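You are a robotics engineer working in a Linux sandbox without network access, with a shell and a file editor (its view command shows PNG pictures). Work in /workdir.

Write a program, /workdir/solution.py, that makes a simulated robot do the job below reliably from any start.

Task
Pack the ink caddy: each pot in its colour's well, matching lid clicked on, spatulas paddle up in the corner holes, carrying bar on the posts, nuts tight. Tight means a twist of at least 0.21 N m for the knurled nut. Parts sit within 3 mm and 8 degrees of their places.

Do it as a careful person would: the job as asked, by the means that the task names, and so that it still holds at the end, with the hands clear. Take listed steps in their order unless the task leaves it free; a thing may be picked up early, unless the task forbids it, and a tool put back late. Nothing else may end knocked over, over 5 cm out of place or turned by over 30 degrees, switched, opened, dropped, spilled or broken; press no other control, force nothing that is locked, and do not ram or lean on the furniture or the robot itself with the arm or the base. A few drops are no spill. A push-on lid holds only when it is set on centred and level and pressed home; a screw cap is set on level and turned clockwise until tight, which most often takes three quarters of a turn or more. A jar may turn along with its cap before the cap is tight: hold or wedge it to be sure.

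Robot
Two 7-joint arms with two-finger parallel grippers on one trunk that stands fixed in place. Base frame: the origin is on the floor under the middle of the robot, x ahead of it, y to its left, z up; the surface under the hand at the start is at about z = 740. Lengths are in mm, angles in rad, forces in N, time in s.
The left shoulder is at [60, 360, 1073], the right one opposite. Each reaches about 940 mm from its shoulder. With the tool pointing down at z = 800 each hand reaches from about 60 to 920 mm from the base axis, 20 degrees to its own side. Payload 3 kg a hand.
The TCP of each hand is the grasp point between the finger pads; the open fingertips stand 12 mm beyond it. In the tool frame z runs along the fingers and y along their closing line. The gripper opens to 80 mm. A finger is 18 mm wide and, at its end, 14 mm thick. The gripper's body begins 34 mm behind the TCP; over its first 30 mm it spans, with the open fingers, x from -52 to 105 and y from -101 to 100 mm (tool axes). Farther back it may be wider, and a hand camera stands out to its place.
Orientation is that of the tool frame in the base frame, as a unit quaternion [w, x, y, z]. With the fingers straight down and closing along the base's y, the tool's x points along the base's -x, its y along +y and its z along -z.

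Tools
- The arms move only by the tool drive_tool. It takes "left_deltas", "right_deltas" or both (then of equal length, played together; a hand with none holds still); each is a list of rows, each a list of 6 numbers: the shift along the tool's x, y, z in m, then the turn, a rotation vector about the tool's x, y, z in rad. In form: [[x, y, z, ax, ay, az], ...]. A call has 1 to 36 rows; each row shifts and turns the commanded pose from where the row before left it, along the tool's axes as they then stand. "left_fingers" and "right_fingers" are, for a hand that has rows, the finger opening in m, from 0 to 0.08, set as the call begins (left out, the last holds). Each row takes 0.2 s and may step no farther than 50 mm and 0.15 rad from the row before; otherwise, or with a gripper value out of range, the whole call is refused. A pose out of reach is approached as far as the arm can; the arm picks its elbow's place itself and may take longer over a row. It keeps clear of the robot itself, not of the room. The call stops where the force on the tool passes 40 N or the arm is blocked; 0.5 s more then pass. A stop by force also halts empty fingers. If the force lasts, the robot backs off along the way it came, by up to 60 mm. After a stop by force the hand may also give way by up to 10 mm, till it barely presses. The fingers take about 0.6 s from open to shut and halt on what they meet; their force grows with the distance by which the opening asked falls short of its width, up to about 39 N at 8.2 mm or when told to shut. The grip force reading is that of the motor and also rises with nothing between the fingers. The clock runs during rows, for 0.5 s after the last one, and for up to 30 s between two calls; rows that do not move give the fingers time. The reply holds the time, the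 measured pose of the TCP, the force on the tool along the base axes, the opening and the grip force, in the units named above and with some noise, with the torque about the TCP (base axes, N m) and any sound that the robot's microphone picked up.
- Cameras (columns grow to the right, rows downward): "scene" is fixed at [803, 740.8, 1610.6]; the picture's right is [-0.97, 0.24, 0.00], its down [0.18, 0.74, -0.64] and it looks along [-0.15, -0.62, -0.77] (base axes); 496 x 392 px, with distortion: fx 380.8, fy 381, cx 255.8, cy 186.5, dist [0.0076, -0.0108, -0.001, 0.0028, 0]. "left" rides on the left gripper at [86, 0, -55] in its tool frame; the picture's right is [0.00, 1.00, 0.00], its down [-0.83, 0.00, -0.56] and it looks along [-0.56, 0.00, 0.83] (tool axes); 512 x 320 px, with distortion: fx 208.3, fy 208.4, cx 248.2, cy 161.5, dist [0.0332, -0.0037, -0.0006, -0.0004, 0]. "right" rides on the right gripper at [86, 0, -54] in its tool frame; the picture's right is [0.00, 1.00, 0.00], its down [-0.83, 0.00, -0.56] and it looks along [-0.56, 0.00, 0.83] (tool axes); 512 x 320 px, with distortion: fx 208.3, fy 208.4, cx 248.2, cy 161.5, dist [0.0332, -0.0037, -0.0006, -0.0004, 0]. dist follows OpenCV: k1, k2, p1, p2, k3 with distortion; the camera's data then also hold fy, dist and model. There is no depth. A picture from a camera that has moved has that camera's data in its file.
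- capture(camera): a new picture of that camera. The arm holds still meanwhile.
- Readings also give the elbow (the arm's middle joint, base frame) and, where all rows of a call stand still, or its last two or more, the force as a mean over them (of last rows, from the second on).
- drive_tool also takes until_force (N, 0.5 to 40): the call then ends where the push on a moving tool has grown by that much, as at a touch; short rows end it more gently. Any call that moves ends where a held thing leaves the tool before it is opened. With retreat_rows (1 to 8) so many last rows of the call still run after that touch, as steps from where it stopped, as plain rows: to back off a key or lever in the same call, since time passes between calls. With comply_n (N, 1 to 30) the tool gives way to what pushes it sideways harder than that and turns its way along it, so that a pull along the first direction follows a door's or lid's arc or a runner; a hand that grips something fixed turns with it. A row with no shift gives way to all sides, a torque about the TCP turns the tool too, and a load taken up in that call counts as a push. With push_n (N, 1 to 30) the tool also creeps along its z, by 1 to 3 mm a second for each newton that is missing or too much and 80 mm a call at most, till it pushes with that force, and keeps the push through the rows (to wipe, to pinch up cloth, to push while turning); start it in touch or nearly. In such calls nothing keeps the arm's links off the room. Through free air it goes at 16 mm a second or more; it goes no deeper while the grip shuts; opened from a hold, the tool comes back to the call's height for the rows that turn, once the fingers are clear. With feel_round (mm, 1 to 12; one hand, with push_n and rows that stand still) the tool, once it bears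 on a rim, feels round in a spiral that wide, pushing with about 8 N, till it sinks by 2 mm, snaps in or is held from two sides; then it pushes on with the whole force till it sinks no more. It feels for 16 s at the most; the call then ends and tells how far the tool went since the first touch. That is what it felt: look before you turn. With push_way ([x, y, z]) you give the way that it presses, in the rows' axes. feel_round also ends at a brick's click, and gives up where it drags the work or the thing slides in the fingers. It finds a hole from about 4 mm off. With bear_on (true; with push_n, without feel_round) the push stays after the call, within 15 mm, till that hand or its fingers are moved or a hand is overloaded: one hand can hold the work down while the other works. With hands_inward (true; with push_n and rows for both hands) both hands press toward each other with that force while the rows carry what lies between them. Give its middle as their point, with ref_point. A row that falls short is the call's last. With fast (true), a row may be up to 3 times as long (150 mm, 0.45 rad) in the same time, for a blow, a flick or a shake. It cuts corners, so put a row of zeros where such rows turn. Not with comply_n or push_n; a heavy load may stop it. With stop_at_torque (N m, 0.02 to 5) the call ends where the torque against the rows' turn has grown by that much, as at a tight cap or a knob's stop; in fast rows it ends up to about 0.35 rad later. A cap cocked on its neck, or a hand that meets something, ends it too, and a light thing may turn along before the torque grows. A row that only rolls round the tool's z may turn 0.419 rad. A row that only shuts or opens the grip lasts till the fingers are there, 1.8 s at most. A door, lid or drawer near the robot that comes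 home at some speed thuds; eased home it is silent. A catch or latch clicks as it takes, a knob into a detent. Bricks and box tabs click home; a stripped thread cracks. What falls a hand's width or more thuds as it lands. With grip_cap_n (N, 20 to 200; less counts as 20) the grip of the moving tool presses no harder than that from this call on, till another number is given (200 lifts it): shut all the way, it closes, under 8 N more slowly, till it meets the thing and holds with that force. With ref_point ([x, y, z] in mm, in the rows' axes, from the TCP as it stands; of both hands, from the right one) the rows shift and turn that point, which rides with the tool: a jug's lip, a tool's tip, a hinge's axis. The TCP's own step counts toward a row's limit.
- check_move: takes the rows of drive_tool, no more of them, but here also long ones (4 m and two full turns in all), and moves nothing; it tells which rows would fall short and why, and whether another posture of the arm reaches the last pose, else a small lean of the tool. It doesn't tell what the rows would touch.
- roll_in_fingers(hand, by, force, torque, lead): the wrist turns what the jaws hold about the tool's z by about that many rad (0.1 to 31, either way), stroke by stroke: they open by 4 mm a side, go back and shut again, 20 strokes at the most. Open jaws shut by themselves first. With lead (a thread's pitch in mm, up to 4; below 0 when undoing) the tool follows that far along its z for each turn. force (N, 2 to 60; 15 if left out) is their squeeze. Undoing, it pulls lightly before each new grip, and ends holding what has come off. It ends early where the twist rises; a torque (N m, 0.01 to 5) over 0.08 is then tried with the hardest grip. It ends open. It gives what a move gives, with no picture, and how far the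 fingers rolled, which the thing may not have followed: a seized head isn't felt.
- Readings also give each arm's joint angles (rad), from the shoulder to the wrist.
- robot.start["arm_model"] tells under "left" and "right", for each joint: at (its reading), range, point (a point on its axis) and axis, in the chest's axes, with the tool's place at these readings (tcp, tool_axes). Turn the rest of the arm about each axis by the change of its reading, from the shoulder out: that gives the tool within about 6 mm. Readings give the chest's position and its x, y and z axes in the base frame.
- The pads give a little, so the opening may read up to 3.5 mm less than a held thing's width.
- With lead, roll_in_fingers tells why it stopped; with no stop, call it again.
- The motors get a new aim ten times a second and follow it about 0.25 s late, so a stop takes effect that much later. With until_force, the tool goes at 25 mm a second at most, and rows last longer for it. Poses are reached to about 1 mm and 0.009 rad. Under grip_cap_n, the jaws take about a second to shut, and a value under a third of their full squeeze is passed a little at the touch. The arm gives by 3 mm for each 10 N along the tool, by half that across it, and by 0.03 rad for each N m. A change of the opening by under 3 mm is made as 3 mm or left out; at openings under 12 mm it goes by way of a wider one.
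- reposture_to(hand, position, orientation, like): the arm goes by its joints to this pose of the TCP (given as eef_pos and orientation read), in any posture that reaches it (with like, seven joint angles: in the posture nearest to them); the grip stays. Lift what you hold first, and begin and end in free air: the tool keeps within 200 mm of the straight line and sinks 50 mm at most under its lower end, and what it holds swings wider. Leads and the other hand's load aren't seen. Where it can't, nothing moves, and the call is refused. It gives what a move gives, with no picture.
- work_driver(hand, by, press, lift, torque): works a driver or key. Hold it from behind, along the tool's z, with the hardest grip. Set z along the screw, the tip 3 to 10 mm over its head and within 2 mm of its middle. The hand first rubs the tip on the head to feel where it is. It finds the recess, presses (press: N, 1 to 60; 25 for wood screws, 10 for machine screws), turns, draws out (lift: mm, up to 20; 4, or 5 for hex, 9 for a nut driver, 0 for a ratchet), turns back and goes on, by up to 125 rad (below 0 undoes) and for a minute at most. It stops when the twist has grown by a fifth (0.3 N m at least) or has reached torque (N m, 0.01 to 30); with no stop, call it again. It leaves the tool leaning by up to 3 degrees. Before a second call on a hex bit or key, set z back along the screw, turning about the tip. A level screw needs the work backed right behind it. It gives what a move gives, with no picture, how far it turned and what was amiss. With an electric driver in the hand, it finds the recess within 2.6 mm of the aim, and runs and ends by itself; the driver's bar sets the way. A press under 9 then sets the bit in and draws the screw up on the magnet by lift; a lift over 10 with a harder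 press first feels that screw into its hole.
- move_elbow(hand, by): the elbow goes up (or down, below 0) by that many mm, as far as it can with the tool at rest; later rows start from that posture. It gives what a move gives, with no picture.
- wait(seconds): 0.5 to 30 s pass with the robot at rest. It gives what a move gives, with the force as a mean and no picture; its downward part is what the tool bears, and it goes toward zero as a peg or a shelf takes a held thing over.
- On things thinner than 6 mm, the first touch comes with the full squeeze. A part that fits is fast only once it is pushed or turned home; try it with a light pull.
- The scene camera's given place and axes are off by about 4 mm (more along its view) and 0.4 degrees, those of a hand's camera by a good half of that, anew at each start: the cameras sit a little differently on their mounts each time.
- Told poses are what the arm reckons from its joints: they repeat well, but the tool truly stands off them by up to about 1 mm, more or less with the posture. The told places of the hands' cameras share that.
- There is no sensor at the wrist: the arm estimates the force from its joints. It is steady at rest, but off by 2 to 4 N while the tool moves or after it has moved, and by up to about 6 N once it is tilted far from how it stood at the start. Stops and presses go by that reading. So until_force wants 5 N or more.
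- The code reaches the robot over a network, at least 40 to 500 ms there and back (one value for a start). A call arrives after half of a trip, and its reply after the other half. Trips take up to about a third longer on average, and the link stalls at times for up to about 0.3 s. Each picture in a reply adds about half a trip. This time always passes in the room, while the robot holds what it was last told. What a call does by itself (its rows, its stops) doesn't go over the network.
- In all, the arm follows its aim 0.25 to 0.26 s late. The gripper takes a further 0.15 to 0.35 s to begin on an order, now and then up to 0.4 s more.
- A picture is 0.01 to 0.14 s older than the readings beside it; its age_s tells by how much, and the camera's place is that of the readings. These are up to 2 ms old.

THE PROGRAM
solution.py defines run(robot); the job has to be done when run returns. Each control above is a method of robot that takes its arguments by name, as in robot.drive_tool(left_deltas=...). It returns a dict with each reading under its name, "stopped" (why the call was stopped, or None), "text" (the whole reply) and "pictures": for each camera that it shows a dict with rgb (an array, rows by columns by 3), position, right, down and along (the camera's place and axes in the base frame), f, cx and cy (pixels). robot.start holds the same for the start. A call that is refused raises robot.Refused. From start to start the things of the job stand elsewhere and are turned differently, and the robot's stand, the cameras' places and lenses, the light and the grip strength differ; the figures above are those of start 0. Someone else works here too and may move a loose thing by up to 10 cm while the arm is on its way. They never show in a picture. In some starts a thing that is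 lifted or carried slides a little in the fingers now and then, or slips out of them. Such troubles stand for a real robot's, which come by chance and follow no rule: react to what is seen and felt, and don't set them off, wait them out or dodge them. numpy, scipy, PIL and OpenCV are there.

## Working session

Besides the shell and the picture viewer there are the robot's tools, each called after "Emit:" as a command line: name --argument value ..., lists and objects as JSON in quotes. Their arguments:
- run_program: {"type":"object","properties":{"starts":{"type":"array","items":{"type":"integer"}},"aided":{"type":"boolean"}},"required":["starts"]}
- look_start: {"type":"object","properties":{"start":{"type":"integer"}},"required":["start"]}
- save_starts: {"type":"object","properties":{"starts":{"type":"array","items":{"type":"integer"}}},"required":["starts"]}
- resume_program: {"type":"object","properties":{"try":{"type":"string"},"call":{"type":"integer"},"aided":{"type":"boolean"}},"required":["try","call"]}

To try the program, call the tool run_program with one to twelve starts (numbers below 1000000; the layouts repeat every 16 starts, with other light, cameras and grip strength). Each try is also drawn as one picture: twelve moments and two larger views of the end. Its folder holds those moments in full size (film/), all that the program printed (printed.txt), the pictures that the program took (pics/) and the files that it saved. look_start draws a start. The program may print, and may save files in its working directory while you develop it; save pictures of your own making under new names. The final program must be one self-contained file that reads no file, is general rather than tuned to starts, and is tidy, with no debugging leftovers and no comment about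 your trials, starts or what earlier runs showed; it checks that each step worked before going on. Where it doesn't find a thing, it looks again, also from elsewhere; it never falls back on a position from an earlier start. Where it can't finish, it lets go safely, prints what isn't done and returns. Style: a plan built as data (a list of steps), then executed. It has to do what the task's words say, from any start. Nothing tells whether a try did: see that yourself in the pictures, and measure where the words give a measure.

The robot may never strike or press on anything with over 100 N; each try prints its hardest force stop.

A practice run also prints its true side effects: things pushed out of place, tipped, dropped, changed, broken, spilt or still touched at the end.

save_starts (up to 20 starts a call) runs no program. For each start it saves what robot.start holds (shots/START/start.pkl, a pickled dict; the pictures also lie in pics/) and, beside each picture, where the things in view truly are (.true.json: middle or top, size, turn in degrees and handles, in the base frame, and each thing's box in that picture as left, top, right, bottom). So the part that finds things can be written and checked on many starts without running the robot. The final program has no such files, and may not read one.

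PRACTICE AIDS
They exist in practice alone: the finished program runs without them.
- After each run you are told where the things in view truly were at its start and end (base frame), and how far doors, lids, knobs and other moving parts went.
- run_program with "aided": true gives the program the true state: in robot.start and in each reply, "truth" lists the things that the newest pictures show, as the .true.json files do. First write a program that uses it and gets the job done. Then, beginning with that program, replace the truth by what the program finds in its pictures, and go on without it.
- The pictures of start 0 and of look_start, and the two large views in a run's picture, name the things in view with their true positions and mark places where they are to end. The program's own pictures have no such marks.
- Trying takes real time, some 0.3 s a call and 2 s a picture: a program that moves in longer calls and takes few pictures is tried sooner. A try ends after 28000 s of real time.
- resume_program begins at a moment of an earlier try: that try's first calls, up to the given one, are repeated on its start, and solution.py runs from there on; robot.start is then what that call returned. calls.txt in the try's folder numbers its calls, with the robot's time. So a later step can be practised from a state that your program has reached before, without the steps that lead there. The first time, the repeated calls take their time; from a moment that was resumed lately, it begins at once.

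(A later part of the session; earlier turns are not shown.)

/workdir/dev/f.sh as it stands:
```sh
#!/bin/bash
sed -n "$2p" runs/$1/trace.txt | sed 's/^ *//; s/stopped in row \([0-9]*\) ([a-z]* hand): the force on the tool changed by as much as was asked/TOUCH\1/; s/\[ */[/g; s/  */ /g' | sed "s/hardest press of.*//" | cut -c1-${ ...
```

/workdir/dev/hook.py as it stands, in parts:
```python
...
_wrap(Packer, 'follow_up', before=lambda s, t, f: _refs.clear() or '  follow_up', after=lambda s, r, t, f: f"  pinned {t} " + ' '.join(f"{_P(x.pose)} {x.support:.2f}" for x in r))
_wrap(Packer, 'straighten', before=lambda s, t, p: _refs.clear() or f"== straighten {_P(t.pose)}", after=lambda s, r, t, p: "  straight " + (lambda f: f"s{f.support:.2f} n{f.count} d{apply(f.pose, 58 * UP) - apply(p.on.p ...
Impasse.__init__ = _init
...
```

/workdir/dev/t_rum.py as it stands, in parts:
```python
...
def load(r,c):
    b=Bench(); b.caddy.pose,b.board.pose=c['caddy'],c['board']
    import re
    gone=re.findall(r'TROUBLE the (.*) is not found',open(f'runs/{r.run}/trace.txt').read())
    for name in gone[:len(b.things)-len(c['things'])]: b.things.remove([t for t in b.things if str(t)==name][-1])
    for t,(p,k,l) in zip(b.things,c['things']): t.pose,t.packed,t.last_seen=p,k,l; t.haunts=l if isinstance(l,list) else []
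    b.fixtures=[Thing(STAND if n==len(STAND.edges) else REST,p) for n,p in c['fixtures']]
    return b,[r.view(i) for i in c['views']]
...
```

Emit:
run_program --starts '[167,168,169,170,171,172,173,174,175,176,177,178]'

```text
start 167: the program ran to its end; ended at 1539 s after 701 calls; force stops 0; side effects: none; picture: runs/020_start167/film.png
truly, at the start (base frame, mm): red ink pot middle [691.0, 239.0, 777.0], turned 66.0 degrees; yellow ink pot middle [490.0, 230.0, 777.0], turned -114.0 degrees; blue ink pot middle [736.0, 332.0, 777.0], turned 12.0 degrees; green ink pot middle [615.0, 235.0, 777.0], turned -106.0 degrees; black ink pot middle [779.0, 258.0, 777.0], turned -98.0 degrees; pink ink pot middle [639.0, 320.0, 777.0], turned -5.0 degrees; pot spatula middle [566.0, 405.0, 810.0], turned -90.0 degrees; pot spatula middle [641.0, 405.0, 810.0], turned -90.0 degrees; pot spatula middle [566.0, -390.0, 810.0], turned -90.0 degrees; pot spatula middle [641.0, -390.0, 810.0], turned -90.0 degrees; carrying bar middle [783.0, 10.0, 765.0], turned -90.0 degrees; red lid middle [522.0, -277.0, 758.0], turned -171.0 degrees; yellow lid middle [719.0, -305.0, 758.0], turned 86.0 degrees; blue lid middle [487.0, -193.0, 758.0], turned 161.0 degrees; green lid middle [581.0, -201.0, 758.0], turned 89.0 degrees; black lid middle [604.0, -284.0, 758.0], turned 103.0 degrees
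truly, at the end (base frame, mm): red ink pot middle [696.0, 84.0, 783.0], turned 96.0 degrees; yellow ink pot middle [696.0, 11.0, 783.0], turned -134.0 degrees; blue ink pot middle [695.0, -63.0, 783.0], turned -48.0 degrees; green ink pot middle [616.0, 84.0, 783.0], turned -116.0 degrees; black ink pot middle [616.0, 11.0, 783.0], turned -121.0 degrees; pink ink pot middle [616.0, -63.0, 783.0], turned -21.0 degrees; pot spatula middle [590.0, 147.0, 816.0], turned 14.0 degrees; pot spatula middle [714.0, 146.0, 816.0], turned -90.0 degrees; pot spatula middle [589.0, -126.0, 816.0], turned -86.0 degrees; pot spatula middle [714.0, -126.0, 816.0], turned -81.0 degrees; carrying bar middle [652.0, 11.0, 849.0], turned -90.0 degrees; red lid middle [696.0, 84.0, 806.0], turned -140.0 degrees; yellow lid middle [696.0, 11.0, 806.0], turned 122.0 degrees; blue lid middle [695.0, -63.0, 806.0], turned 151.0 degrees; green lid middle [616.0, 84.0, 806.0], turned 109.0 degrees; black lid middle [616.0, 11.0, 806.0], turned 145.0 degrees
failed nut
Not done: nut
real 1979 cpu 163 troubles 28

start 168: the program ran to its end; ended at 1946 s after 671 calls; force stops 0; side effects: none; picture: runs/020_start168/film.png
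truly, at the start (base frame, mm): red ink pot middle [771.0, 305.0, 777.0], turned 92.0 degrees; yellow ink pot middle [503.0, 210.0, 777.0], turned 6.0 degrees; blue ink pot middle [621.0, 370.0, 777.0], turned -90.0 degrees; green ink pot middle [518.0, 302.0, 777.0], turned -74.0 degrees; black ink pot middle [621.0, 285.0, 777.0], turned -90.0 degrees; pink ink pot middle [554.0, 374.0, 777.0], turned 83.0 degrees; pot spatula middle [566.0, 455.0, 810.0], turned -90.0 degrees; pot spatula middle [641.0, 455.0, 810.0], turned -90.0 degrees; pot spatula middle [566.0, -340.0, 810.0], turned -90.0 degrees; pot spatula middle [641.0, -340.0, 810.0], turned -90.0 degrees; carrying bar middle [783.0, 60.0, 765.0], turned -90.0 degrees; red lid middle [531.0, -253.0, 758.0], turned -90.0 degrees; yellow lid middle [711.0, -253.0, 758.0], turned -90.0 degrees; blue lid middle [531.0, -165.0, 758.0], turned -90.0 degrees; green lid middle [621.0, -165.0, 758.0], turned -90.0 degrees; black lid middle [621.0, -253.0, 758.0], turned -90.0 degrees
truly, at the end (base frame, mm): red ink pot middle [695.0, 133.0, 783.0], turned 80.0 degrees; yellow ink pot middle [696.0, 60.0, 783.0], turned -5.0 degrees; blue ink pot middle [695.0, -14.0, 783.0], turned -141.0 degrees; green ink pot middle [615.0, 134.0, 783.0], turned -75.0 degrees; black ink pot middle [615.0, 60.0, 783.0], turned -111.0 degrees; pink ink pot middle [614.0, -14.0, 783.0], turned 32.0 degrees; pot spatula middle [589.0, 195.0, 816.0], turned -90.0 degrees; pot spatula middle [712.0, 194.0, 816.0], turned -90.0 degrees; pot spatula middle [587.0, -77.0, 816.0], turned -90.0 degrees; pot spatula middle [712.0, -77.0, 816.0], turned -91.0 degrees; carrying bar middle [651.0, 60.0, 849.0], turned -91.0 degrees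; red lid middle [695.0, 133.0, 806.0], turned -20.0 degrees; yellow lid middle [696.0, 60.0, 806.0], turned -70.0 degrees; blue lid middle [695.0, -14.0, 806.0], turned 62.0 degrees; green lid middle [615.0, 134.0, 806.0], turned -70.0 degrees; black lid middle [615.0, 60.0, 806.0], turned -59.0 degrees
The caddy is packed.
real 2715 cpu 263 troubles 24

start 169: the program ran to its end; ended at 2181 s after 890 calls; force stops 0; side effects: none; picture: runs/020_start169/film.png
truly, at the start (base frame, mm): red ink pot middle [747.0, 243.0, 777.0], turned -117.0 degrees; yellow ink pot middle [568.0, 223.0, 777.0], turned -55.0 degrees; blue ink pot middle [671.0, 320.0, 777.0], turned -90.0 degrees; green ink pot middle [774.0, 319.0, 777.0], turned -157.0 degrees; black ink pot middle [671.0, 235.0, 777.0], turned -90.0 degrees; pink ink pot middle [553.0, 332.0, 777.0], turned 66.0 degrees; pot spatula middle [616.0, 405.0, 810.0], turned -90.0 degrees; pot spatula middle [691.0, 405.0, 810.0], turned -90.0 degrees; pot spatula middle [616.0, -390.0, 810.0], turned -90.0 degrees; pot spatula middle [691.0, -390.0, 810.0], turned -90.0 degrees; carrying bar middle [833.0, 10.0, 765.0], turned -90.0 degrees; red lid middle [532.0, -258.0, 758.0], turned -99.0 degrees; yellow lid middle [825.0, -307.0, 758.0], turned -65.0 degrees; blue lid middle [534.0, -169.0, 758.0], turned 167.0 degrees; green lid middle [671.0, -215.0, 758.0], turned -90.0 degrees; black lid middle [671.0, -303.0, 758.0], turned -90.0 degrees
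truly, at the end (base frame, mm): red ink pot middle [746.0, 83.0, 783.0], turned -87.0 degrees; yellow ink pot middle [745.0, 10.0, 783.0], turned -86.0 degrees; blue ink pot middle [746.0, -64.0, 783.0], turned -140.0 degrees; green ink pot middle [665.0, 83.0, 783.0], turned -177.0 degrees; black ink pot middle [664.0, 11.0, 783.0], turned -96.0 degrees; pink ink pot middle [665.0, -63.0, 783.0], turned 171.0 degrees; pot spatula middle [639.0, 147.0, 816.0], turned -90.0 degrees; pot spatula middle [762.0, 146.0, 816.0], turned 7.0 degrees; pot spatula middle [639.0, -127.0, 816.0], turned -87.0 degrees; pot spatula middle [763.0, -127.0, 816.0], turned -89.0 degrees; carrying bar middle [702.0, 10.0, 849.0], turned -90.0 degrees; red lid middle [746.0, 83.0, 806.0], turned -140.0 degrees; yellow lid middle [745.0, 10.0, 806.0], turned 18.0 degrees; blue lid middle [746.0, -64.0, 806.0], turned 163.0 degrees; green lid middle [665.0, 83.0, 806.0], turned -70.0 degrees; black lid middle [664.0, 11.0, 806.0], turned -58.0 degrees
failed spatula
The caddy is packed.
real 2861 cpu 301 troubles 45

start 170: the program ran to its end; ended at 2260 s after 1002 calls; force stops 1, the hardest at 40 N; side effects: none; picture: runs/020_start170/film.png
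truly, at the start (base frame, mm): red ink pot middle [868.0, 402.0, 777.0], turned 67.0 degrees; yellow ink pot middle [607.0, 327.0, 777.0], turned -83.0 degrees; blue ink pot middle [721.0, 470.0, 777.0], turned -90.0 degrees; green ink pot middle [811.0, 470.0, 777.0], turned -90.0 degrees; black ink pot middle [703.0, 400.0, 777.0], turned 135.0 degrees; pink ink pot middle [594.0, 474.0, 777.0], turned 75.0 degrees; pot spatula middle [666.0, 555.0, 810.0], turned -90.0 degrees; pot spatula middle [741.0, 555.0, 810.0], turned -90.0 degrees; pot spatula middle [666.0, -240.0, 810.0], turned -90.0 degrees; pot spatula middle [741.0, -240.0, 810.0], turned -90.0 degrees; carrying bar middle [883.0, 160.0, 765.0], turned -90.0 degrees; red lid middle [615.0, -143.0, 758.0], turned -33.0 degrees; yellow lid middle [811.0, -153.0, 758.0], turned -90.0 degrees; blue lid middle [606.0, -43.0, 758.0], turned -139.0 degrees; green lid middle [721.0, -65.0, 758.0], turned -90.0 degrees; black lid middle [721.0, -153.0, 758.0], turned -90.0 degrees
truly, at the end (base frame, mm): red ink pot middle [795.0, 232.0, 783.0], turned 107.0 degrees; yellow ink pot middle [795.0, 159.0, 783.0], turned -74.0 degrees; blue ink pot middle [794.0, 85.0, 783.0], turned -130.0 degrees; green ink pot middle [716.0, 233.0, 783.0], turned -93.0 degrees; black ink pot middle [715.0, 160.0, 783.0], turned 113.0 degrees; pink ink pot middle [715.0, 86.0, 783.0], turned 25.0 degrees; pot spatula middle [689.0, 297.0, 816.0], turned -87.0 degrees; pot spatula middle [813.0, 295.0, 816.0], turned -102.0 degrees; pot spatula middle [812.0, 23.0, 816.0], turned -90.0 degrees; carrying bar middle [751.0, 160.0, 849.0], turned 90.0 degrees; red lid middle [795.0, 232.0, 806.0], turned 27.0 degrees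; yellow lid middle [795.0, 159.0, 806.0], turned -92.0 degrees; blue lid middle [794.0, 85.0, 806.0], turned -160.0 degrees; green lid middle [716.0, 233.0, 806.0], turned -70.0 degrees; black lid middle [715.0, 160.0, 806.0], turned -70.0 degrees; pink lid middle [715.0, 86.0, 806.0], turned -99.0 degrees
The caddy is packed.
real 3053 cpu 330 troubles 29

start 171: the program ran to its end; ended at 2549 s after 932 calls; force stops 0; side effects: none; picture: runs/020_start171/film.png
truly, at the start (base frame, mm): red ink pot middle [801.0, 351.0, 777.0], turned -159.0 degrees; yellow ink pot middle [572.0, 284.0, 777.0], turned 100.0 degrees; blue ink pot middle [693.0, 406.0, 777.0], turned 39.0 degrees; green ink pot middle [778.0, 433.0, 777.0], turned 164.0 degrees; black ink pot middle [671.0, 335.0, 777.0], turned -90.0 degrees; pink ink pot middle [549.0, 406.0, 777.0], turned 130.0 degrees; pot spatula middle [616.0, 505.0, 810.0], turned -90.0 degrees; pot spatula middle [691.0, 505.0, 810.0], turned -90.0 degrees; pot spatula middle [616.0, -290.0, 810.0], turned -90.0 degrees; pot spatula middle [691.0, -290.0, 810.0], turned -90.0 degrees; carrying bar middle [833.0, 110.0, 765.0], turned -90.0 degrees; red lid middle [581.0, -203.0, 758.0], turned -90.0 degrees; yellow lid middle [804.0, -216.0, 758.0], turned 120.0 degrees; blue lid middle [557.0, -93.0, 758.0], turned 126.0 degrees; green lid middle [671.0, -115.0, 758.0], turned -90.0 degrees; black lid middle [661.0, -213.0, 758.0], turned 149.0 degrees
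truly, at the end (base frame, mm): red ink pot middle [746.0, 182.0, 783.0], turned -169.0 degrees; yellow ink pot middle [745.0, 109.0, 783.0], turned 90.0 degrees; blue ink pot middle [745.0, 35.0, 783.0], turned 10.0 degrees; green ink pot middle [665.0, 182.0, 783.0], turned 134.0 degrees; black ink pot middle [665.0, 110.0, 783.0], turned -89.0 degrees; pink ink pot middle [665.0, 36.0, 783.0], turned 100.0 degrees; pot spatula middle [639.0, 246.0, 816.0], turned 176.0 degrees; pot spatula middle [763.0, 245.0, 816.0], turned -90.0 degrees; pot spatula middle [638.0, -26.0, 816.0], turned -90.0 degrees; pot spatula middle [762.0, -26.0, 816.0], turned -90.0 degrees; carrying bar middle [701.0, 109.0, 849.0], turned -90.0 degrees; red lid middle [746.0, 182.0, 806.0], turned -22.0 degrees; yellow lid middle [745.0, 109.0, 806.0], turned 73.0 degrees; blue lid middle [745.0, 35.0, 806.0], turned -173.0 degrees; green lid middle [665.0, 182.0, 806.0], turned -63.0 degrees; black lid middle [665.0, 110.0, 806.0], turned 169.0 degrees
failed spatula
The caddy is packed.
real 3317 cpu 383 troubles 31

start 172: the program ran to its end; ended at 1812 s after 697 calls; force stops 0; side effects: none; picture: runs/020_start172/film.png
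truly, at the start (base frame, mm): red ink pot middle [721.0, 333.0, 777.0], turned -86.0 degrees; yellow ink pot middle [506.0, 325.0, 777.0], turned 3.0 degrees; blue ink pot middle [728.0, 413.0, 777.0], turned -54.0 degrees; green ink pot middle [499.0, 246.0, 777.0], turned -61.0 degrees; black ink pot middle [617.0, 364.0, 777.0], turned -120.0 degrees; pink ink pot middle [531.0, 420.0, 777.0], turned -90.0 degrees; pot spatula middle [566.0, 505.0, 810.0], turned -90.0 degrees; pot spatula middle [641.0, 505.0, 810.0], turned -90.0 degrees; pot spatula middle [566.0, -290.0, 810.0], turned -90.0 degrees; pot spatula middle [641.0, -290.0, 810.0], turned -90.0 degrees; carrying bar middle [783.0, 110.0, 765.0], turned -90.0 degrees; red lid middle [484.0, -199.0, 758.0], turned -56.0 degrees; yellow lid middle [711.0, -203.0, 758.0], turned -90.0 degrees; blue lid middle [531.0, -115.0, 758.0], turned -90.0 degrees; green lid middle [621.0, -115.0, 758.0], turned -90.0 degrees; black lid middle [621.0, -203.0, 758.0], turned -90.0 degrees
truly, at the end (base frame, mm): red ink pot middle [695.0, 184.0, 783.0], turned -106.0 degrees; yellow ink pot middle [695.0, 111.0, 783.0], turned -20.0 degrees; blue ink pot middle [694.0, 36.0, 783.0], turned -84.0 degrees; green ink pot middle [615.0, 184.0, 783.0], turned -71.0 degrees; black ink pot middle [615.0, 111.0, 783.0], turned -141.0 degrees; pink ink pot middle [615.0, 36.0, 783.0], turned -140.0 degrees; pot spatula middle [589.0, 246.0, 816.0], turned -91.0 degrees; pot spatula middle [713.0, 247.0, 816.0], turned 21.0 degrees; pot spatula middle [588.0, -26.0, 816.0], turned -89.0 degrees; pot spatula middle [713.0, -26.0, 816.0], turned -90.0 degrees; carrying bar middle [651.0, 109.0, 849.0], turned -90.0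 degrees; red lid middle [695.0, 184.0, 806.0], turned -26.0 degrees; yellow lid middle [695.0, 111.0, 806.0], turned -57.0 degrees; blue lid middle [694.0, 36.0, 806.0], turned 161.0 degrees; green lid middle [615.0, 184.0, 806.0], turned -69.0 degrees; black lid middle [615.0, 111.0, 806.0], turned -70.0 degrees
The caddy is packed.
real 2277 cpu 148 troubles 27

start 173: the program ran to its end; ended at 2194 s after 1038 calls; force stops 0; side effects: none; picture: runs/020_start173/film.png
truly, at the start (base frame, mm): red ink pot middle [751.0, 289.0, 777.0], turned 56.0 degrees; yellow ink pot middle [568.0, 349.0, 777.0], turned 61.0 degrees; blue ink pot middle [685.0, 388.0, 777.0], turned -69.0 degrees; green ink pot middle [803.0, 375.0, 777.0], turned 109.0 degrees; black ink pot middle [671.0, 285.0, 777.0], turned -90.0 degrees; pink ink pot middle [537.0, 206.0, 777.0], turned 155.0 degrees; pot spatula middle [616.0, 455.0, 810.0], turned -90.0 degrees; pot spatula middle [691.0, 455.0, 810.0], turned -90.0 degrees; pot spatula middle [616.0, -340.0, 810.0], turned -90.0 degrees; pot spatula middle [691.0, -340.0, 810.0], turned -90.0 degrees; carrying bar middle [833.0, 60.0, 765.0], turned -90.0 degrees; red lid middle [554.0, -260.0, 758.0], turned 156.0 degrees; yellow lid middle [761.0, -253.0, 758.0], turned -90.0 degrees; blue lid middle [547.0, -173.0, 758.0], turned 95.0 degrees; green lid middle [671.0, -165.0, 758.0], turned -90.0 degrees; black lid middle [671.0, -253.0, 758.0], turned -90.0 degrees
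truly, at the end (base frame, mm): red ink pot middle [745.0, 132.0, 783.0], turned 36.0 degrees; yellow ink pot middle [746.0, 60.0, 783.0], turned 104.0 degrees; blue ink pot middle [745.0, -14.0, 783.0], turned 158.0 degrees; green ink pot middle [664.0, 134.0, 783.0], turned 90.0 degrees; black ink pot middle [665.0, 60.0, 783.0], turned -110.0 degrees; pink ink pot middle [665.0, -13.0, 783.0], turned 123.0 degrees; pot spatula middle [639.0, 195.0, 816.0], turned -90.0 degrees; pot spatula middle [763.0, 196.0, 816.0], turned -91.0 degrees; pot spatula middle [638.0, -77.0, 816.0], turned 176.0 degrees; pot spatula middle [762.0, -76.0, 816.0], turned 70.0 degrees; carrying bar middle [701.0, 60.0, 849.0], turned -90.0 degrees; red lid middle [745.0, 132.0, 806.0], turned 179.0 degrees; yellow lid middle [746.0, 60.0, 806.0], turned -59.0 degrees; blue lid middle [745.0, -14.0, 806.0], turned 125.0 degrees; green lid middle [664.0, 134.0, 806.0], turned -70.0 degrees; black lid middle [665.0, 60.0, 806.0], turned -66.0 degrees
The caddy is packed.
real 2861 cpu 228 troubles 37

start 174: the program ran to its end; ended at 2104 s after 775 calls; force stops 0; side effects: none; picture: runs/020_start174/film.png
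truly, at the start (base frame, mm): red ink pot middle [761.0, 385.0, 777.0], turned -90.0 degrees; yellow ink pot middle [549.0, 319.0, 777.0], turned 154.0 degrees; blue ink pot middle [671.0, 470.0, 777.0], turned -90.0 degrees; green ink pot middle [744.0, 485.0, 777.0], turned 138.0 degrees; black ink pot middle [649.0, 398.0, 777.0], turned 20.0 degrees; pink ink pot middle [543.0, 443.0, 777.0], turned -179.0 degrees; pot spatula middle [616.0, 555.0, 810.0], turned -90.0 degrees; pot spatula middle [691.0, 555.0, 810.0], turned -90.0 degrees; pot spatula middle [616.0, -240.0, 810.0], turned -90.0 degrees; pot spatula middle [691.0, -240.0, 810.0], turned -90.0 degrees; carrying bar middle [833.0, 160.0, 765.0], turned -90.0 degrees; red lid middle [531.0, -132.0, 758.0], turned -93.0 degrees; yellow lid middle [765.0, -165.0, 758.0], turned 108.0 degrees; blue lid middle [559.0, -27.0, 758.0], turned -132.0 degrees; green lid middle [671.0, -65.0, 758.0], turned -90.0 degrees; black lid middle [671.0, -153.0, 758.0], turned -90.0 degrees
truly, at the end (base frame, mm): red ink pot middle [745.0, 233.0, 783.0], turned -51.0 degrees; yellow ink pot middle [745.0, 160.0, 783.0], turned 164.0 degrees; blue ink pot middle [745.0, 85.0, 783.0], turned -140.0 degrees; green ink pot middle [666.0, 233.0, 783.0], turned 122.0 degrees; black ink pot middle [665.0, 160.0, 783.0], turned -1.0 degrees; pink ink pot middle [665.0, 86.0, 783.0], turned 131.0 degrees; pot spatula middle [639.0, 296.0, 816.0], turned 30.0 degrees; pot spatula middle [763.0, 296.0, 816.0], turned -90.0 degrees; pot spatula middle [639.0, 24.0, 816.0], turned -90.0 degrees; pot spatula middle [762.0, 24.0, 816.0], turned -90.0 degrees; carrying bar middle [701.0, 159.0, 849.0], turned -90.0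 degrees; red lid middle [420.0, -165.0, 746.0], turned 119.0 degrees; yellow lid middle [745.0, 160.0, 806.0], turned -162.0 degrees; blue lid middle [745.0, 85.0, 806.0], turned 118.0 degrees; green lid middle [666.0, 233.0, 806.0], turned -70.0 degrees; black lid middle [665.0, 160.0, 806.0], turned -70.0 degrees
failed red lid
Not done: red lid
real 2623 cpu 243 troubles 28

start 175: the program ran to its end; ended at 1998 s after 793 calls; force stops 0; side effects: none; picture: runs/020_start175/film.png
truly, at the start (base frame, mm): red ink pot middle [481.0, 163.0, 777.0], turned -24.0 degrees; yellow ink pot middle [481.0, 280.0, 777.0], turned -34.0 degrees; blue ink pot middle [653.0, 362.0, 777.0], turned -159.0 degrees; green ink pot middle [759.0, 366.0, 777.0], turned 176.0 degrees; black ink pot middle [580.0, 292.0, 777.0], turned 11.0 degrees; pink ink pot middle [531.0, 370.0, 777.0], turned -90.0 degrees; pot spatula middle [566.0, 455.0, 810.0], turned -90.0 degrees; pot spatula middle [641.0, 455.0, 810.0], turned -90.0 degrees; pot spatula middle [566.0, -340.0, 810.0], turned -90.0 degrees; pot spatula middle [641.0, -340.0, 810.0], turned -90.0 degrees; carrying bar middle [783.0, 60.0, 765.0], turned -90.0 degrees; red lid middle [531.0, -253.0, 758.0], turned -90.0 degrees; yellow lid middle [691.0, -166.0, 758.0], turned -8.0 degrees; blue lid middle [748.0, -265.0, 758.0], turned 103.0 degrees; green lid middle [578.0, -152.0, 758.0], turned 118.0 degrees; black lid middle [608.0, -251.0, 758.0], turned 10.0 degrees
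truly, at the end (base frame, mm): red ink pot middle [695.0, 134.0, 783.0], turned -14.0 degrees; yellow ink pot middle [696.0, 61.0, 783.0], turned -73.0 degrees; blue ink pot middle [694.0, -13.0, 783.0], turned -138.0 degrees; green ink pot middle [615.0, 133.0, 783.0], turned 157.0 degrees; black ink pot middle [615.0, 60.0, 783.0], turned -9.0 degrees; pink ink pot middle [616.0, -13.0, 783.0], turned -131.0 degrees; pot spatula middle [590.0, 197.0, 816.0], turned -90.0 degrees; pot spatula middle [713.0, 196.0, 816.0], turned 92.0 degrees; pot spatula middle [588.0, -76.0, 816.0], turned -89.0 degrees; pot spatula middle [712.0, -76.0, 816.0], turned -7.0 degrees; carrying bar middle [651.0, 61.0, 849.0], turned -90.0 degrees; red lid middle [695.0, 134.0, 806.0], turned -20.0 degrees; yellow lid middle [696.0, 61.0, 806.0], turned 42.0 degrees; blue lid middle [694.0, -13.0, 806.0], turned -79.0 degrees; green lid middle [615.0, 133.0, 806.0], turned 138.0 degrees; black lid middle [615.0, 60.0, 806.0], turned 34.0 degrees
The caddy is packed.
real 2726 cpu 255 troubles 31

start 176: the program ran to its end; ended at 2338 s after 946 calls; force stops 0; side effects: none; picture: runs/020_start176/film.png
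truly, at the start (base frame, mm): red ink pot middle [811.0, 335.0, 777.0], turned -90.0 degrees; yellow ink pot middle [631.0, 335.0, 777.0], turned -90.0 degrees; blue ink pot middle [756.0, 405.0, 777.0], turned -40.0 degrees; green ink pot middle [874.0, 408.0, 777.0], turned -54.0 degrees; black ink pot middle [721.0, 335.0, 777.0], turned -90.0 degrees; pink ink pot middle [616.0, 424.0, 777.0], turned -11.0 degrees; pot spatula middle [666.0, 505.0, 810.0], turned -90.0 degrees; pot spatula middle [741.0, 505.0, 810.0], turned -90.0 degrees; pot spatula middle [666.0, -290.0, 810.0], turned -90.0 degrees; pot spatula middle [741.0, -290.0, 810.0], turned -90.0 degrees; carrying bar middle [883.0, 110.0, 765.0], turned -90.0 degrees; red lid middle [631.0, -203.0, 758.0], turned -90.0 degrees; yellow lid middle [866.0, -203.0, 758.0], turned 85.0 degrees; blue lid middle [594.0, -125.0, 758.0], turned -149.0 degrees; green lid middle [721.0, -115.0, 758.0], turned -90.0 degrees; black lid middle [721.0, -203.0, 758.0], turned -90.0 degrees
truly, at the end (base frame, mm): red ink pot middle [796.0, 182.0, 783.0], turned -101.0 degrees; yellow ink pot middle [795.0, 110.0, 783.0], turned -131.0 degrees; blue ink pot middle [795.0, 36.0, 783.0], turned -49.0 degrees; green ink pot middle [715.0, 183.0, 783.0], turned -13.0 degrees; pot spatula middle [688.0, 245.0, 816.0], turned -90.0 degrees; pot spatula middle [813.0, 246.0, 816.0], turned -89.0 degrees; pot spatula middle [690.0, -26.0, 816.0], turned -90.0 degrees; pot spatula middle [813.0, -26.0, 816.0], turned -91.0 degrees; carrying bar middle [751.0, 110.0, 849.0], turned -90.0 degrees; red lid middle [796.0, 182.0, 806.0], turned -79.0 degrees; yellow lid middle [453.0, -219.0, 747.0], turned 42.0 degrees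; blue lid middle [795.0, 36.0, 806.0], turned -169.0 degrees; green lid middle [715.0, 183.0, 806.0], turned -90.0 degrees; black lid middle [715.0, 111.0, 806.0], turned 13.0 degrees; pink lid middle [716.0, 37.0, 806.0], turned -30.0 degrees; knurled nut middle [751.0, 246.0, 863.0], turned 98.0 degrees
failed yellow lid
Not done: yellow lid
real 2911 cpu 268 troubles 19

start 177: the program ran to its end; ended at 2214 s after 807 calls; force stops 0; side effects: none; picture: runs/020_start177/film.png
truly, at the start (base frame, mm): red ink pot middle [557.0, 210.0, 777.0], turned -78.0 degrees; yellow ink pot middle [581.0, 335.0, 777.0], turned -90.0 degrees; blue ink pot middle [826.0, 401.0, 777.0], turned 106.0 degrees; green ink pot middle [741.0, 416.0, 777.0], turned -5.0 degrees; black ink pot middle [648.0, 314.0, 777.0], turned -2.0 degrees; pink ink pot middle [584.0, 409.0, 777.0], turned 11.0 degrees; pot spatula middle [616.0, 505.0, 810.0], turned -90.0 degrees; pot spatula middle [691.0, 505.0, 810.0], turned -90.0 degrees; pot spatula middle [616.0, -290.0, 810.0], turned -90.0 degrees; pot spatula middle [691.0, -290.0, 810.0], turned -90.0 degrees; carrying bar middle [833.0, 110.0, 765.0], turned -90.0 degrees; red lid middle [558.0, -197.0, 758.0], turned -173.0 degrees; yellow lid middle [761.0, -203.0, 758.0], turned -90.0 degrees; blue lid middle [581.0, -115.0, 758.0], turned -90.0 degrees; green lid middle [671.0, -115.0, 758.0], turned -90.0 degrees; black lid middle [671.0, -203.0, 758.0], turned -90.0 degrees
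truly, at the end (base frame, mm): red ink pot middle [746.0, 183.0, 783.0], turned -69.0 degrees; yellow ink pot middle [745.0, 110.0, 783.0], turned -90.0 degrees; blue ink pot middle [746.0, 36.0, 783.0], turned 35.0 degrees; green ink pot middle [666.0, 184.0, 783.0], turned -34.0 degrees; black ink pot middle [665.0, 110.0, 783.0], turned -21.0 degrees; pink ink pot middle [666.0, 37.0, 783.0], turned -24.0 degrees; pot spatula middle [640.0, 246.0, 816.0], turned -90.0 degrees; pot spatula middle [763.0, 246.0, 816.0], turned -90.0 degrees; pot spatula middle [638.0, -26.0, 816.0], turned -108.0 degrees; pot spatula middle [763.0, -26.0, 816.0], turned -89.0 degrees; carrying bar middle [701.0, 110.0, 849.0], turned -90.0 degrees; red lid middle [746.0, 183.0, 806.0], turned -139.0 degrees; yellow lid middle [745.0, 110.0, 806.0], turned -60.0 degrees; blue lid middle [746.0, 36.0, 806.0], turned -110.0 degrees; green lid middle [666.0, 184.0, 806.0], turned -70.0 degrees; black lid middle [665.0, 110.0, 806.0], turned -70.0 degrees
The caddy is packed.
real 2701 cpu 166 troubles 31

start 178: the program ran to its end; ended at 1744 s after 677 calls; force stops 0; side effects: none; picture: runs/020_start178/film.png
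truly, at the start (base frame, mm): red ink pot middle [811.0, 285.0, 777.0], turned -90.0 degrees; yellow ink pot middle [603.0, 226.0, 777.0], turned 162.0 degrees; blue ink pot middle [699.0, 360.0, 777.0], turned -91.0 degrees; green ink pot middle [811.0, 370.0, 777.0], turned -90.0 degrees; black ink pot middle [721.0, 285.0, 777.0], turned -90.0 degrees; pink ink pot middle [594.0, 293.0, 777.0], turned -92.0 degrees; pot spatula middle [666.0, 455.0, 810.0], turned -90.0 degrees; pot spatula middle [741.0, 455.0, 810.0], turned -90.0 degrees; pot spatula middle [666.0, -340.0, 810.0], turned -90.0 degrees; pot spatula middle [741.0, -340.0, 810.0], turned -90.0 degrees; carrying bar middle [883.0, 60.0, 765.0], turned -90.0 degrees; red lid middle [631.0, -253.0, 758.0], turned -90.0 degrees; yellow lid middle [861.0, -259.0, 758.0], turned 4.0 degrees; blue lid middle [649.0, -171.0, 758.0], turned 100.0 degrees; green lid middle [721.0, -165.0, 758.0], turned -90.0 degrees; black lid middle [721.0, -253.0, 758.0], turned -90.0 degrees
truly, at the end (base frame, mm): red ink pot middle [796.0, 135.0, 783.0], turned -120.0 degrees; yellow ink pot middle [795.0, 62.0, 783.0], turned 153.0 degrees; blue ink pot middle [795.0, -13.0, 783.0], turned 120.0 degrees; green ink pot middle [715.0, 136.0, 783.0], turned -129.0 degrees; black ink pot middle [715.0, 62.0, 783.0], turned -110.0 degrees; pot spatula middle [690.0, 197.0, 816.0], turned -98.0 degrees; pot spatula middle [814.0, 196.0, 816.0], turned -90.0 degrees; pot spatula middle [812.0, -76.0, 816.0], turned -90.0 degrees; carrying bar middle [751.0, 60.0, 849.0], turned -90.0 degrees; red lid middle [796.0, 135.0, 806.0], turned -86.0 degrees; yellow lid middle [795.0, 62.0, 806.0], turned 44.0 degrees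; blue lid middle [795.0, -13.0, 806.0], turned -169.0 degrees; green lid middle [715.0, 136.0, 806.0], turned -70.0 degrees; black lid middle [715.0, 62.0, 806.0], turned -69.0 degrees; pink lid middle [715.0, -14.0, 806.0], turned 4.0 degrees; knurled nut middle [751.0, 196.0, 863.0], turned -174.0 degrees
The caddy is packed.
real 2396 cpu 194 troubles 20
```

```bash
cd /workdir; for s in 167 168 169 170 171 172 173 174 175 176 177 178; do echo "== $s: $(grep -n '^!!' runs/020_start$s/trace.txt | grep -v "INDUCED\|held thing left" | cut -c1-100 | sed 's/!! //g; s/ \[[^]]*\]//g; s/TROUBLE the/T/; s/LOST/L/; s/carrying //' | tr '\n' '|')"; done; for s in 167 168 169 170 171 172 173 174 175 176 177 178; do echo "$s $(grep '^  straight\|NUDGE' runs/020_start$s/trace.txt | sed 's/  */ /g; s/straight//; s/\[ /[/' | tr '\n' ';')"; done
```

```text
== 167: 130:L pink pot|165:T hand met something above the pink pot|180:L pink pot|271:L black pot|467:L black lid|512:L black lid|767:L spatula|1012:L nut|1039:DRAGGED False|1040:T nut cannot be gripped where it is|1051:DRAGGED False|1054:T right arm was stopped: stopped in row 7 (right hand): the force on the tool chan|1066:DRAGGED False|1070:T left arm was stopped: stopped in row 7 (left hand): the force on the tool change|1078:FAILED nut|1082:NUDGE|1149:NUDGE|1166:NUDGE|
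== 168: 275:L green lid|487:L blue lid|519:L blue lid|520:DRAGGED True|544:L blue lid|545:DRAGGED True|569:L blue lid|570:DRAGGED True|594:L blue lid|595:DRAGGED True|736:L spatula|896:L nut|986:L nut|1063:NUDGE|
== 169: 74:L bar|172:L pink pot|217:L pink pot|318:L black pot|547:L yellow lid|576:DRAGGED False|584:T hand met something above the yellow lid|597:DRAGGED False|677:L pink lid|755:L blue lid|830:L spatula|927:L spatula|983:T hand met something above the spatula|1001:T hand met something above the spatula|1051:L spatula|1052:T spatula is not where it was let go|1060:FAILED spatula|1094:L spatula|1172:L bar|1243:L nut|1362:NUDGE|1416:T spatula has shifted too far in the fingers|1420:L spatula|
== 170: 186:L black pot|282:L green pot|528:L pink lid|695:L spatula|824:T spatula does not go into its place|896:T spatula does not go into its place|898:L spatula|1077:T spatula does not go into its place|1194:L spatula|1262:L bar|1294:L bar|1295:DRAGGED True|1396:L nut|1461:L nut|1535:NUDGE|1580:NUDGE|
== 171: 186:L black pot|314:L green lid|454:L yellow lid|491:L yellow lid|734:L spatula|770:T hand met something above the spatula|793:T hand met something above the spatula|813:T hand met something above the spatula|822:FAILED spatula|868:L spatula|937:L bar|1012:L nut|1123:L nut|1138:L spatula|1435:T spatula does not go into its place|
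== 172: 76:L bar|189:L yellow pot|311:L green pot|487:L yellow lid|563:L pink lid|674:L spatula|742:L spatula|813:L spatula|958:L nut|1091:NUDGE|1117:NUDGE|
== 173: 104:L blue pot|159:L blue pot|231:L pink pot|372:T yellow pot does not go into its place|388:L yellow pot|389:T yellow pot is not where it was let go|434:L yellow pot|516:L black pot|677:L red lid|757:L black lid|932:L spatula|1078:T spatula does not go into its place|1189:L spatula|1307:T spatula does not go into its place|1367:T spatula has shifted too far in the fingers|1369:T spatula cannot be set down as it is held|1371:L spatula|1503:L bar|1659:NUDGE|1697:NUDGE|
== 174: 78:L bar|264:L green pot|307:L green pot|413:L red lid|461:L red lid|462:T red lid is not where it was let go|690:T red lid cannot be fetched|716:T red lid has shifted too far in the fingers|736:FAILED red lid|823:L pink lid|936:L spatula|1064:L spatula|1216:L nut|
== 175: 79:L bar|158:L blue pot|267:L yellow pot|494:L black lid|562:L blue lid|632:L pink lid|738:L spatula|802:T hand met something above the spatula|938:L spatula|1026:L bar|1027:DRAGGED True|1133:L nut|1202:NUDGE|1248:NUDGE|1285:NUDGE|
== 176: 257:L red pot|327:L red lid|445:L yellow lid|670:T yellow lid cannot be fetched|872:T yellow lid cannot be fetched|1073:T yellow lid cannot be fetched|1081:FAILED yellow lid|1338:L nut|1422:L nut|1529:NUDGE|
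== 177: 105:L blue pot|177:L pink pot|332:L green pot|371:L green pot|476:L red lid|556:L black lid|760:L spatula|798:T hand met something above the spatula|931:T spatula does not go into its place|947:T spatula has shifted too far in the fingers|949:T spatula cannot be set down as it is held|951:L spatula|1051:L spatula|1152:L nut|1287:NUDGE|
== 178: 74:L bar|108:L bar|109:DRAGGED True|176:L pink pot|396:L red lid|691:L spatula|837:L nut|874:L nut|955:L nut|
167 !! NUDGE;  s0.68 n230 d[0.7 -0.4 0.3];  s0.72 n230 d[-0.7 -0.6 -0.1];!! NUDGE;  s0.56 n230 d[0.4 -0.3 1. ];!! NUDGE;  s0.61 n209 d[0.4 0.5 -0.3];
168   s0.70 n230 d[-0.2 -0.5 0.5];!! NUDGE;  s0.74 n226 d[-1. -0.2 -0.2];  s0.56 n230 d[-0.8 -0.6 1.5];  s0.66 n230 d[0.4 -0.4 0.2];
169   s0.67 n234 d[-0.7 -0.9 0.9];!! NUDGE;  s0.68 n230 d[-0.7 -0.7 0.8];  s0.60 n234 d[-0.2 0.5 1.9];  s0.73 n230 d[-0.3 0.8 0.5];
170   s0.53 n167 d[-0.2 -0.3 0.1];!! NUDGE;  s0.62 n230 d[0.3 -0.4 1. ];  s0.58 n234 d[-0.2 -0.3 0.1];!! NUDGE;  s0.68 n230 d[-0.5 0.7 -0.1];
171   s0.70 n193 d[1.1 1.4 -0.1];  s0.74 n230 d[-0.2 0. 0.4];  s0.61 n230 d[-0.5 0.5 1.2];  s0.66 n230 d[-0. 0.8 0.7];
172 !! NUDGE;  s0.68 n217 d[0.5 0.3 0.5];  s0.68 n226 d[0.1 0.3 -0.4];!! NUDGE;  s0.59 n228 d[0.7 0.7 -0.2];  s0.69 n230 d[0. -0.2 0. ];
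173   s0.66 n220 d[-0.3 0.4 -0.1];!! NUDGE;  s0.71 n230 d[-0.7 -0.6 0.5];!! NUDGE;  s0.60 n230 d[0.2 0.7 0.5];  s0.66 n230 d[0.6 -0.7 -0.1];
174   s0.68 n193 d[-0.3 -0.5 -0.2];  s0.72 n213 d[-0.2 0.1 0. ];  s0.67 n230 d[0.1 0.2 -0.1];  s0.69 n208 d[-0.3 0.3 -0.3];
175 !! NUDGE;  s0.74 n230 d[-0.8 -0.3 -0.1];  s0.74 n226 d[-0.6 0.4 -0.4];!! NUDGE;  s0.69 n226 d[0.7 0.4 -0.2];!! NUDGE;  s0.67 n230 d[-0.7 0.3 0.4];
176   s0.73 n230 d[0.3 -0.1 0. ];  s0.68 n189 d[-0.5 -0.5 -0.1];!! NUDGE;  s0.75 n230 d[-0.5 -0.5 0.9];  s0.70 n226 d[0.2 -0.3 -0.1];
177 !! NUDGE;  s0.59 n193 d[0.4 -0.8 0.3];  s0.72 n178 d[-0.6 -0.6 -0.4];  s0.63 n226 d[-0.3 -0.6 -0.4];  s0.68 n230 d[0.7 -0. 0.4];
178   s0.67 n230 d[0.4 -0.7 0.2];  s0.59 n196 d[0.3 -0.2 0.8];  s0.72 n226 d[1.3 0.4 -0.6];  s0.68 n213 d[0.7 0.3 -0.3];
```

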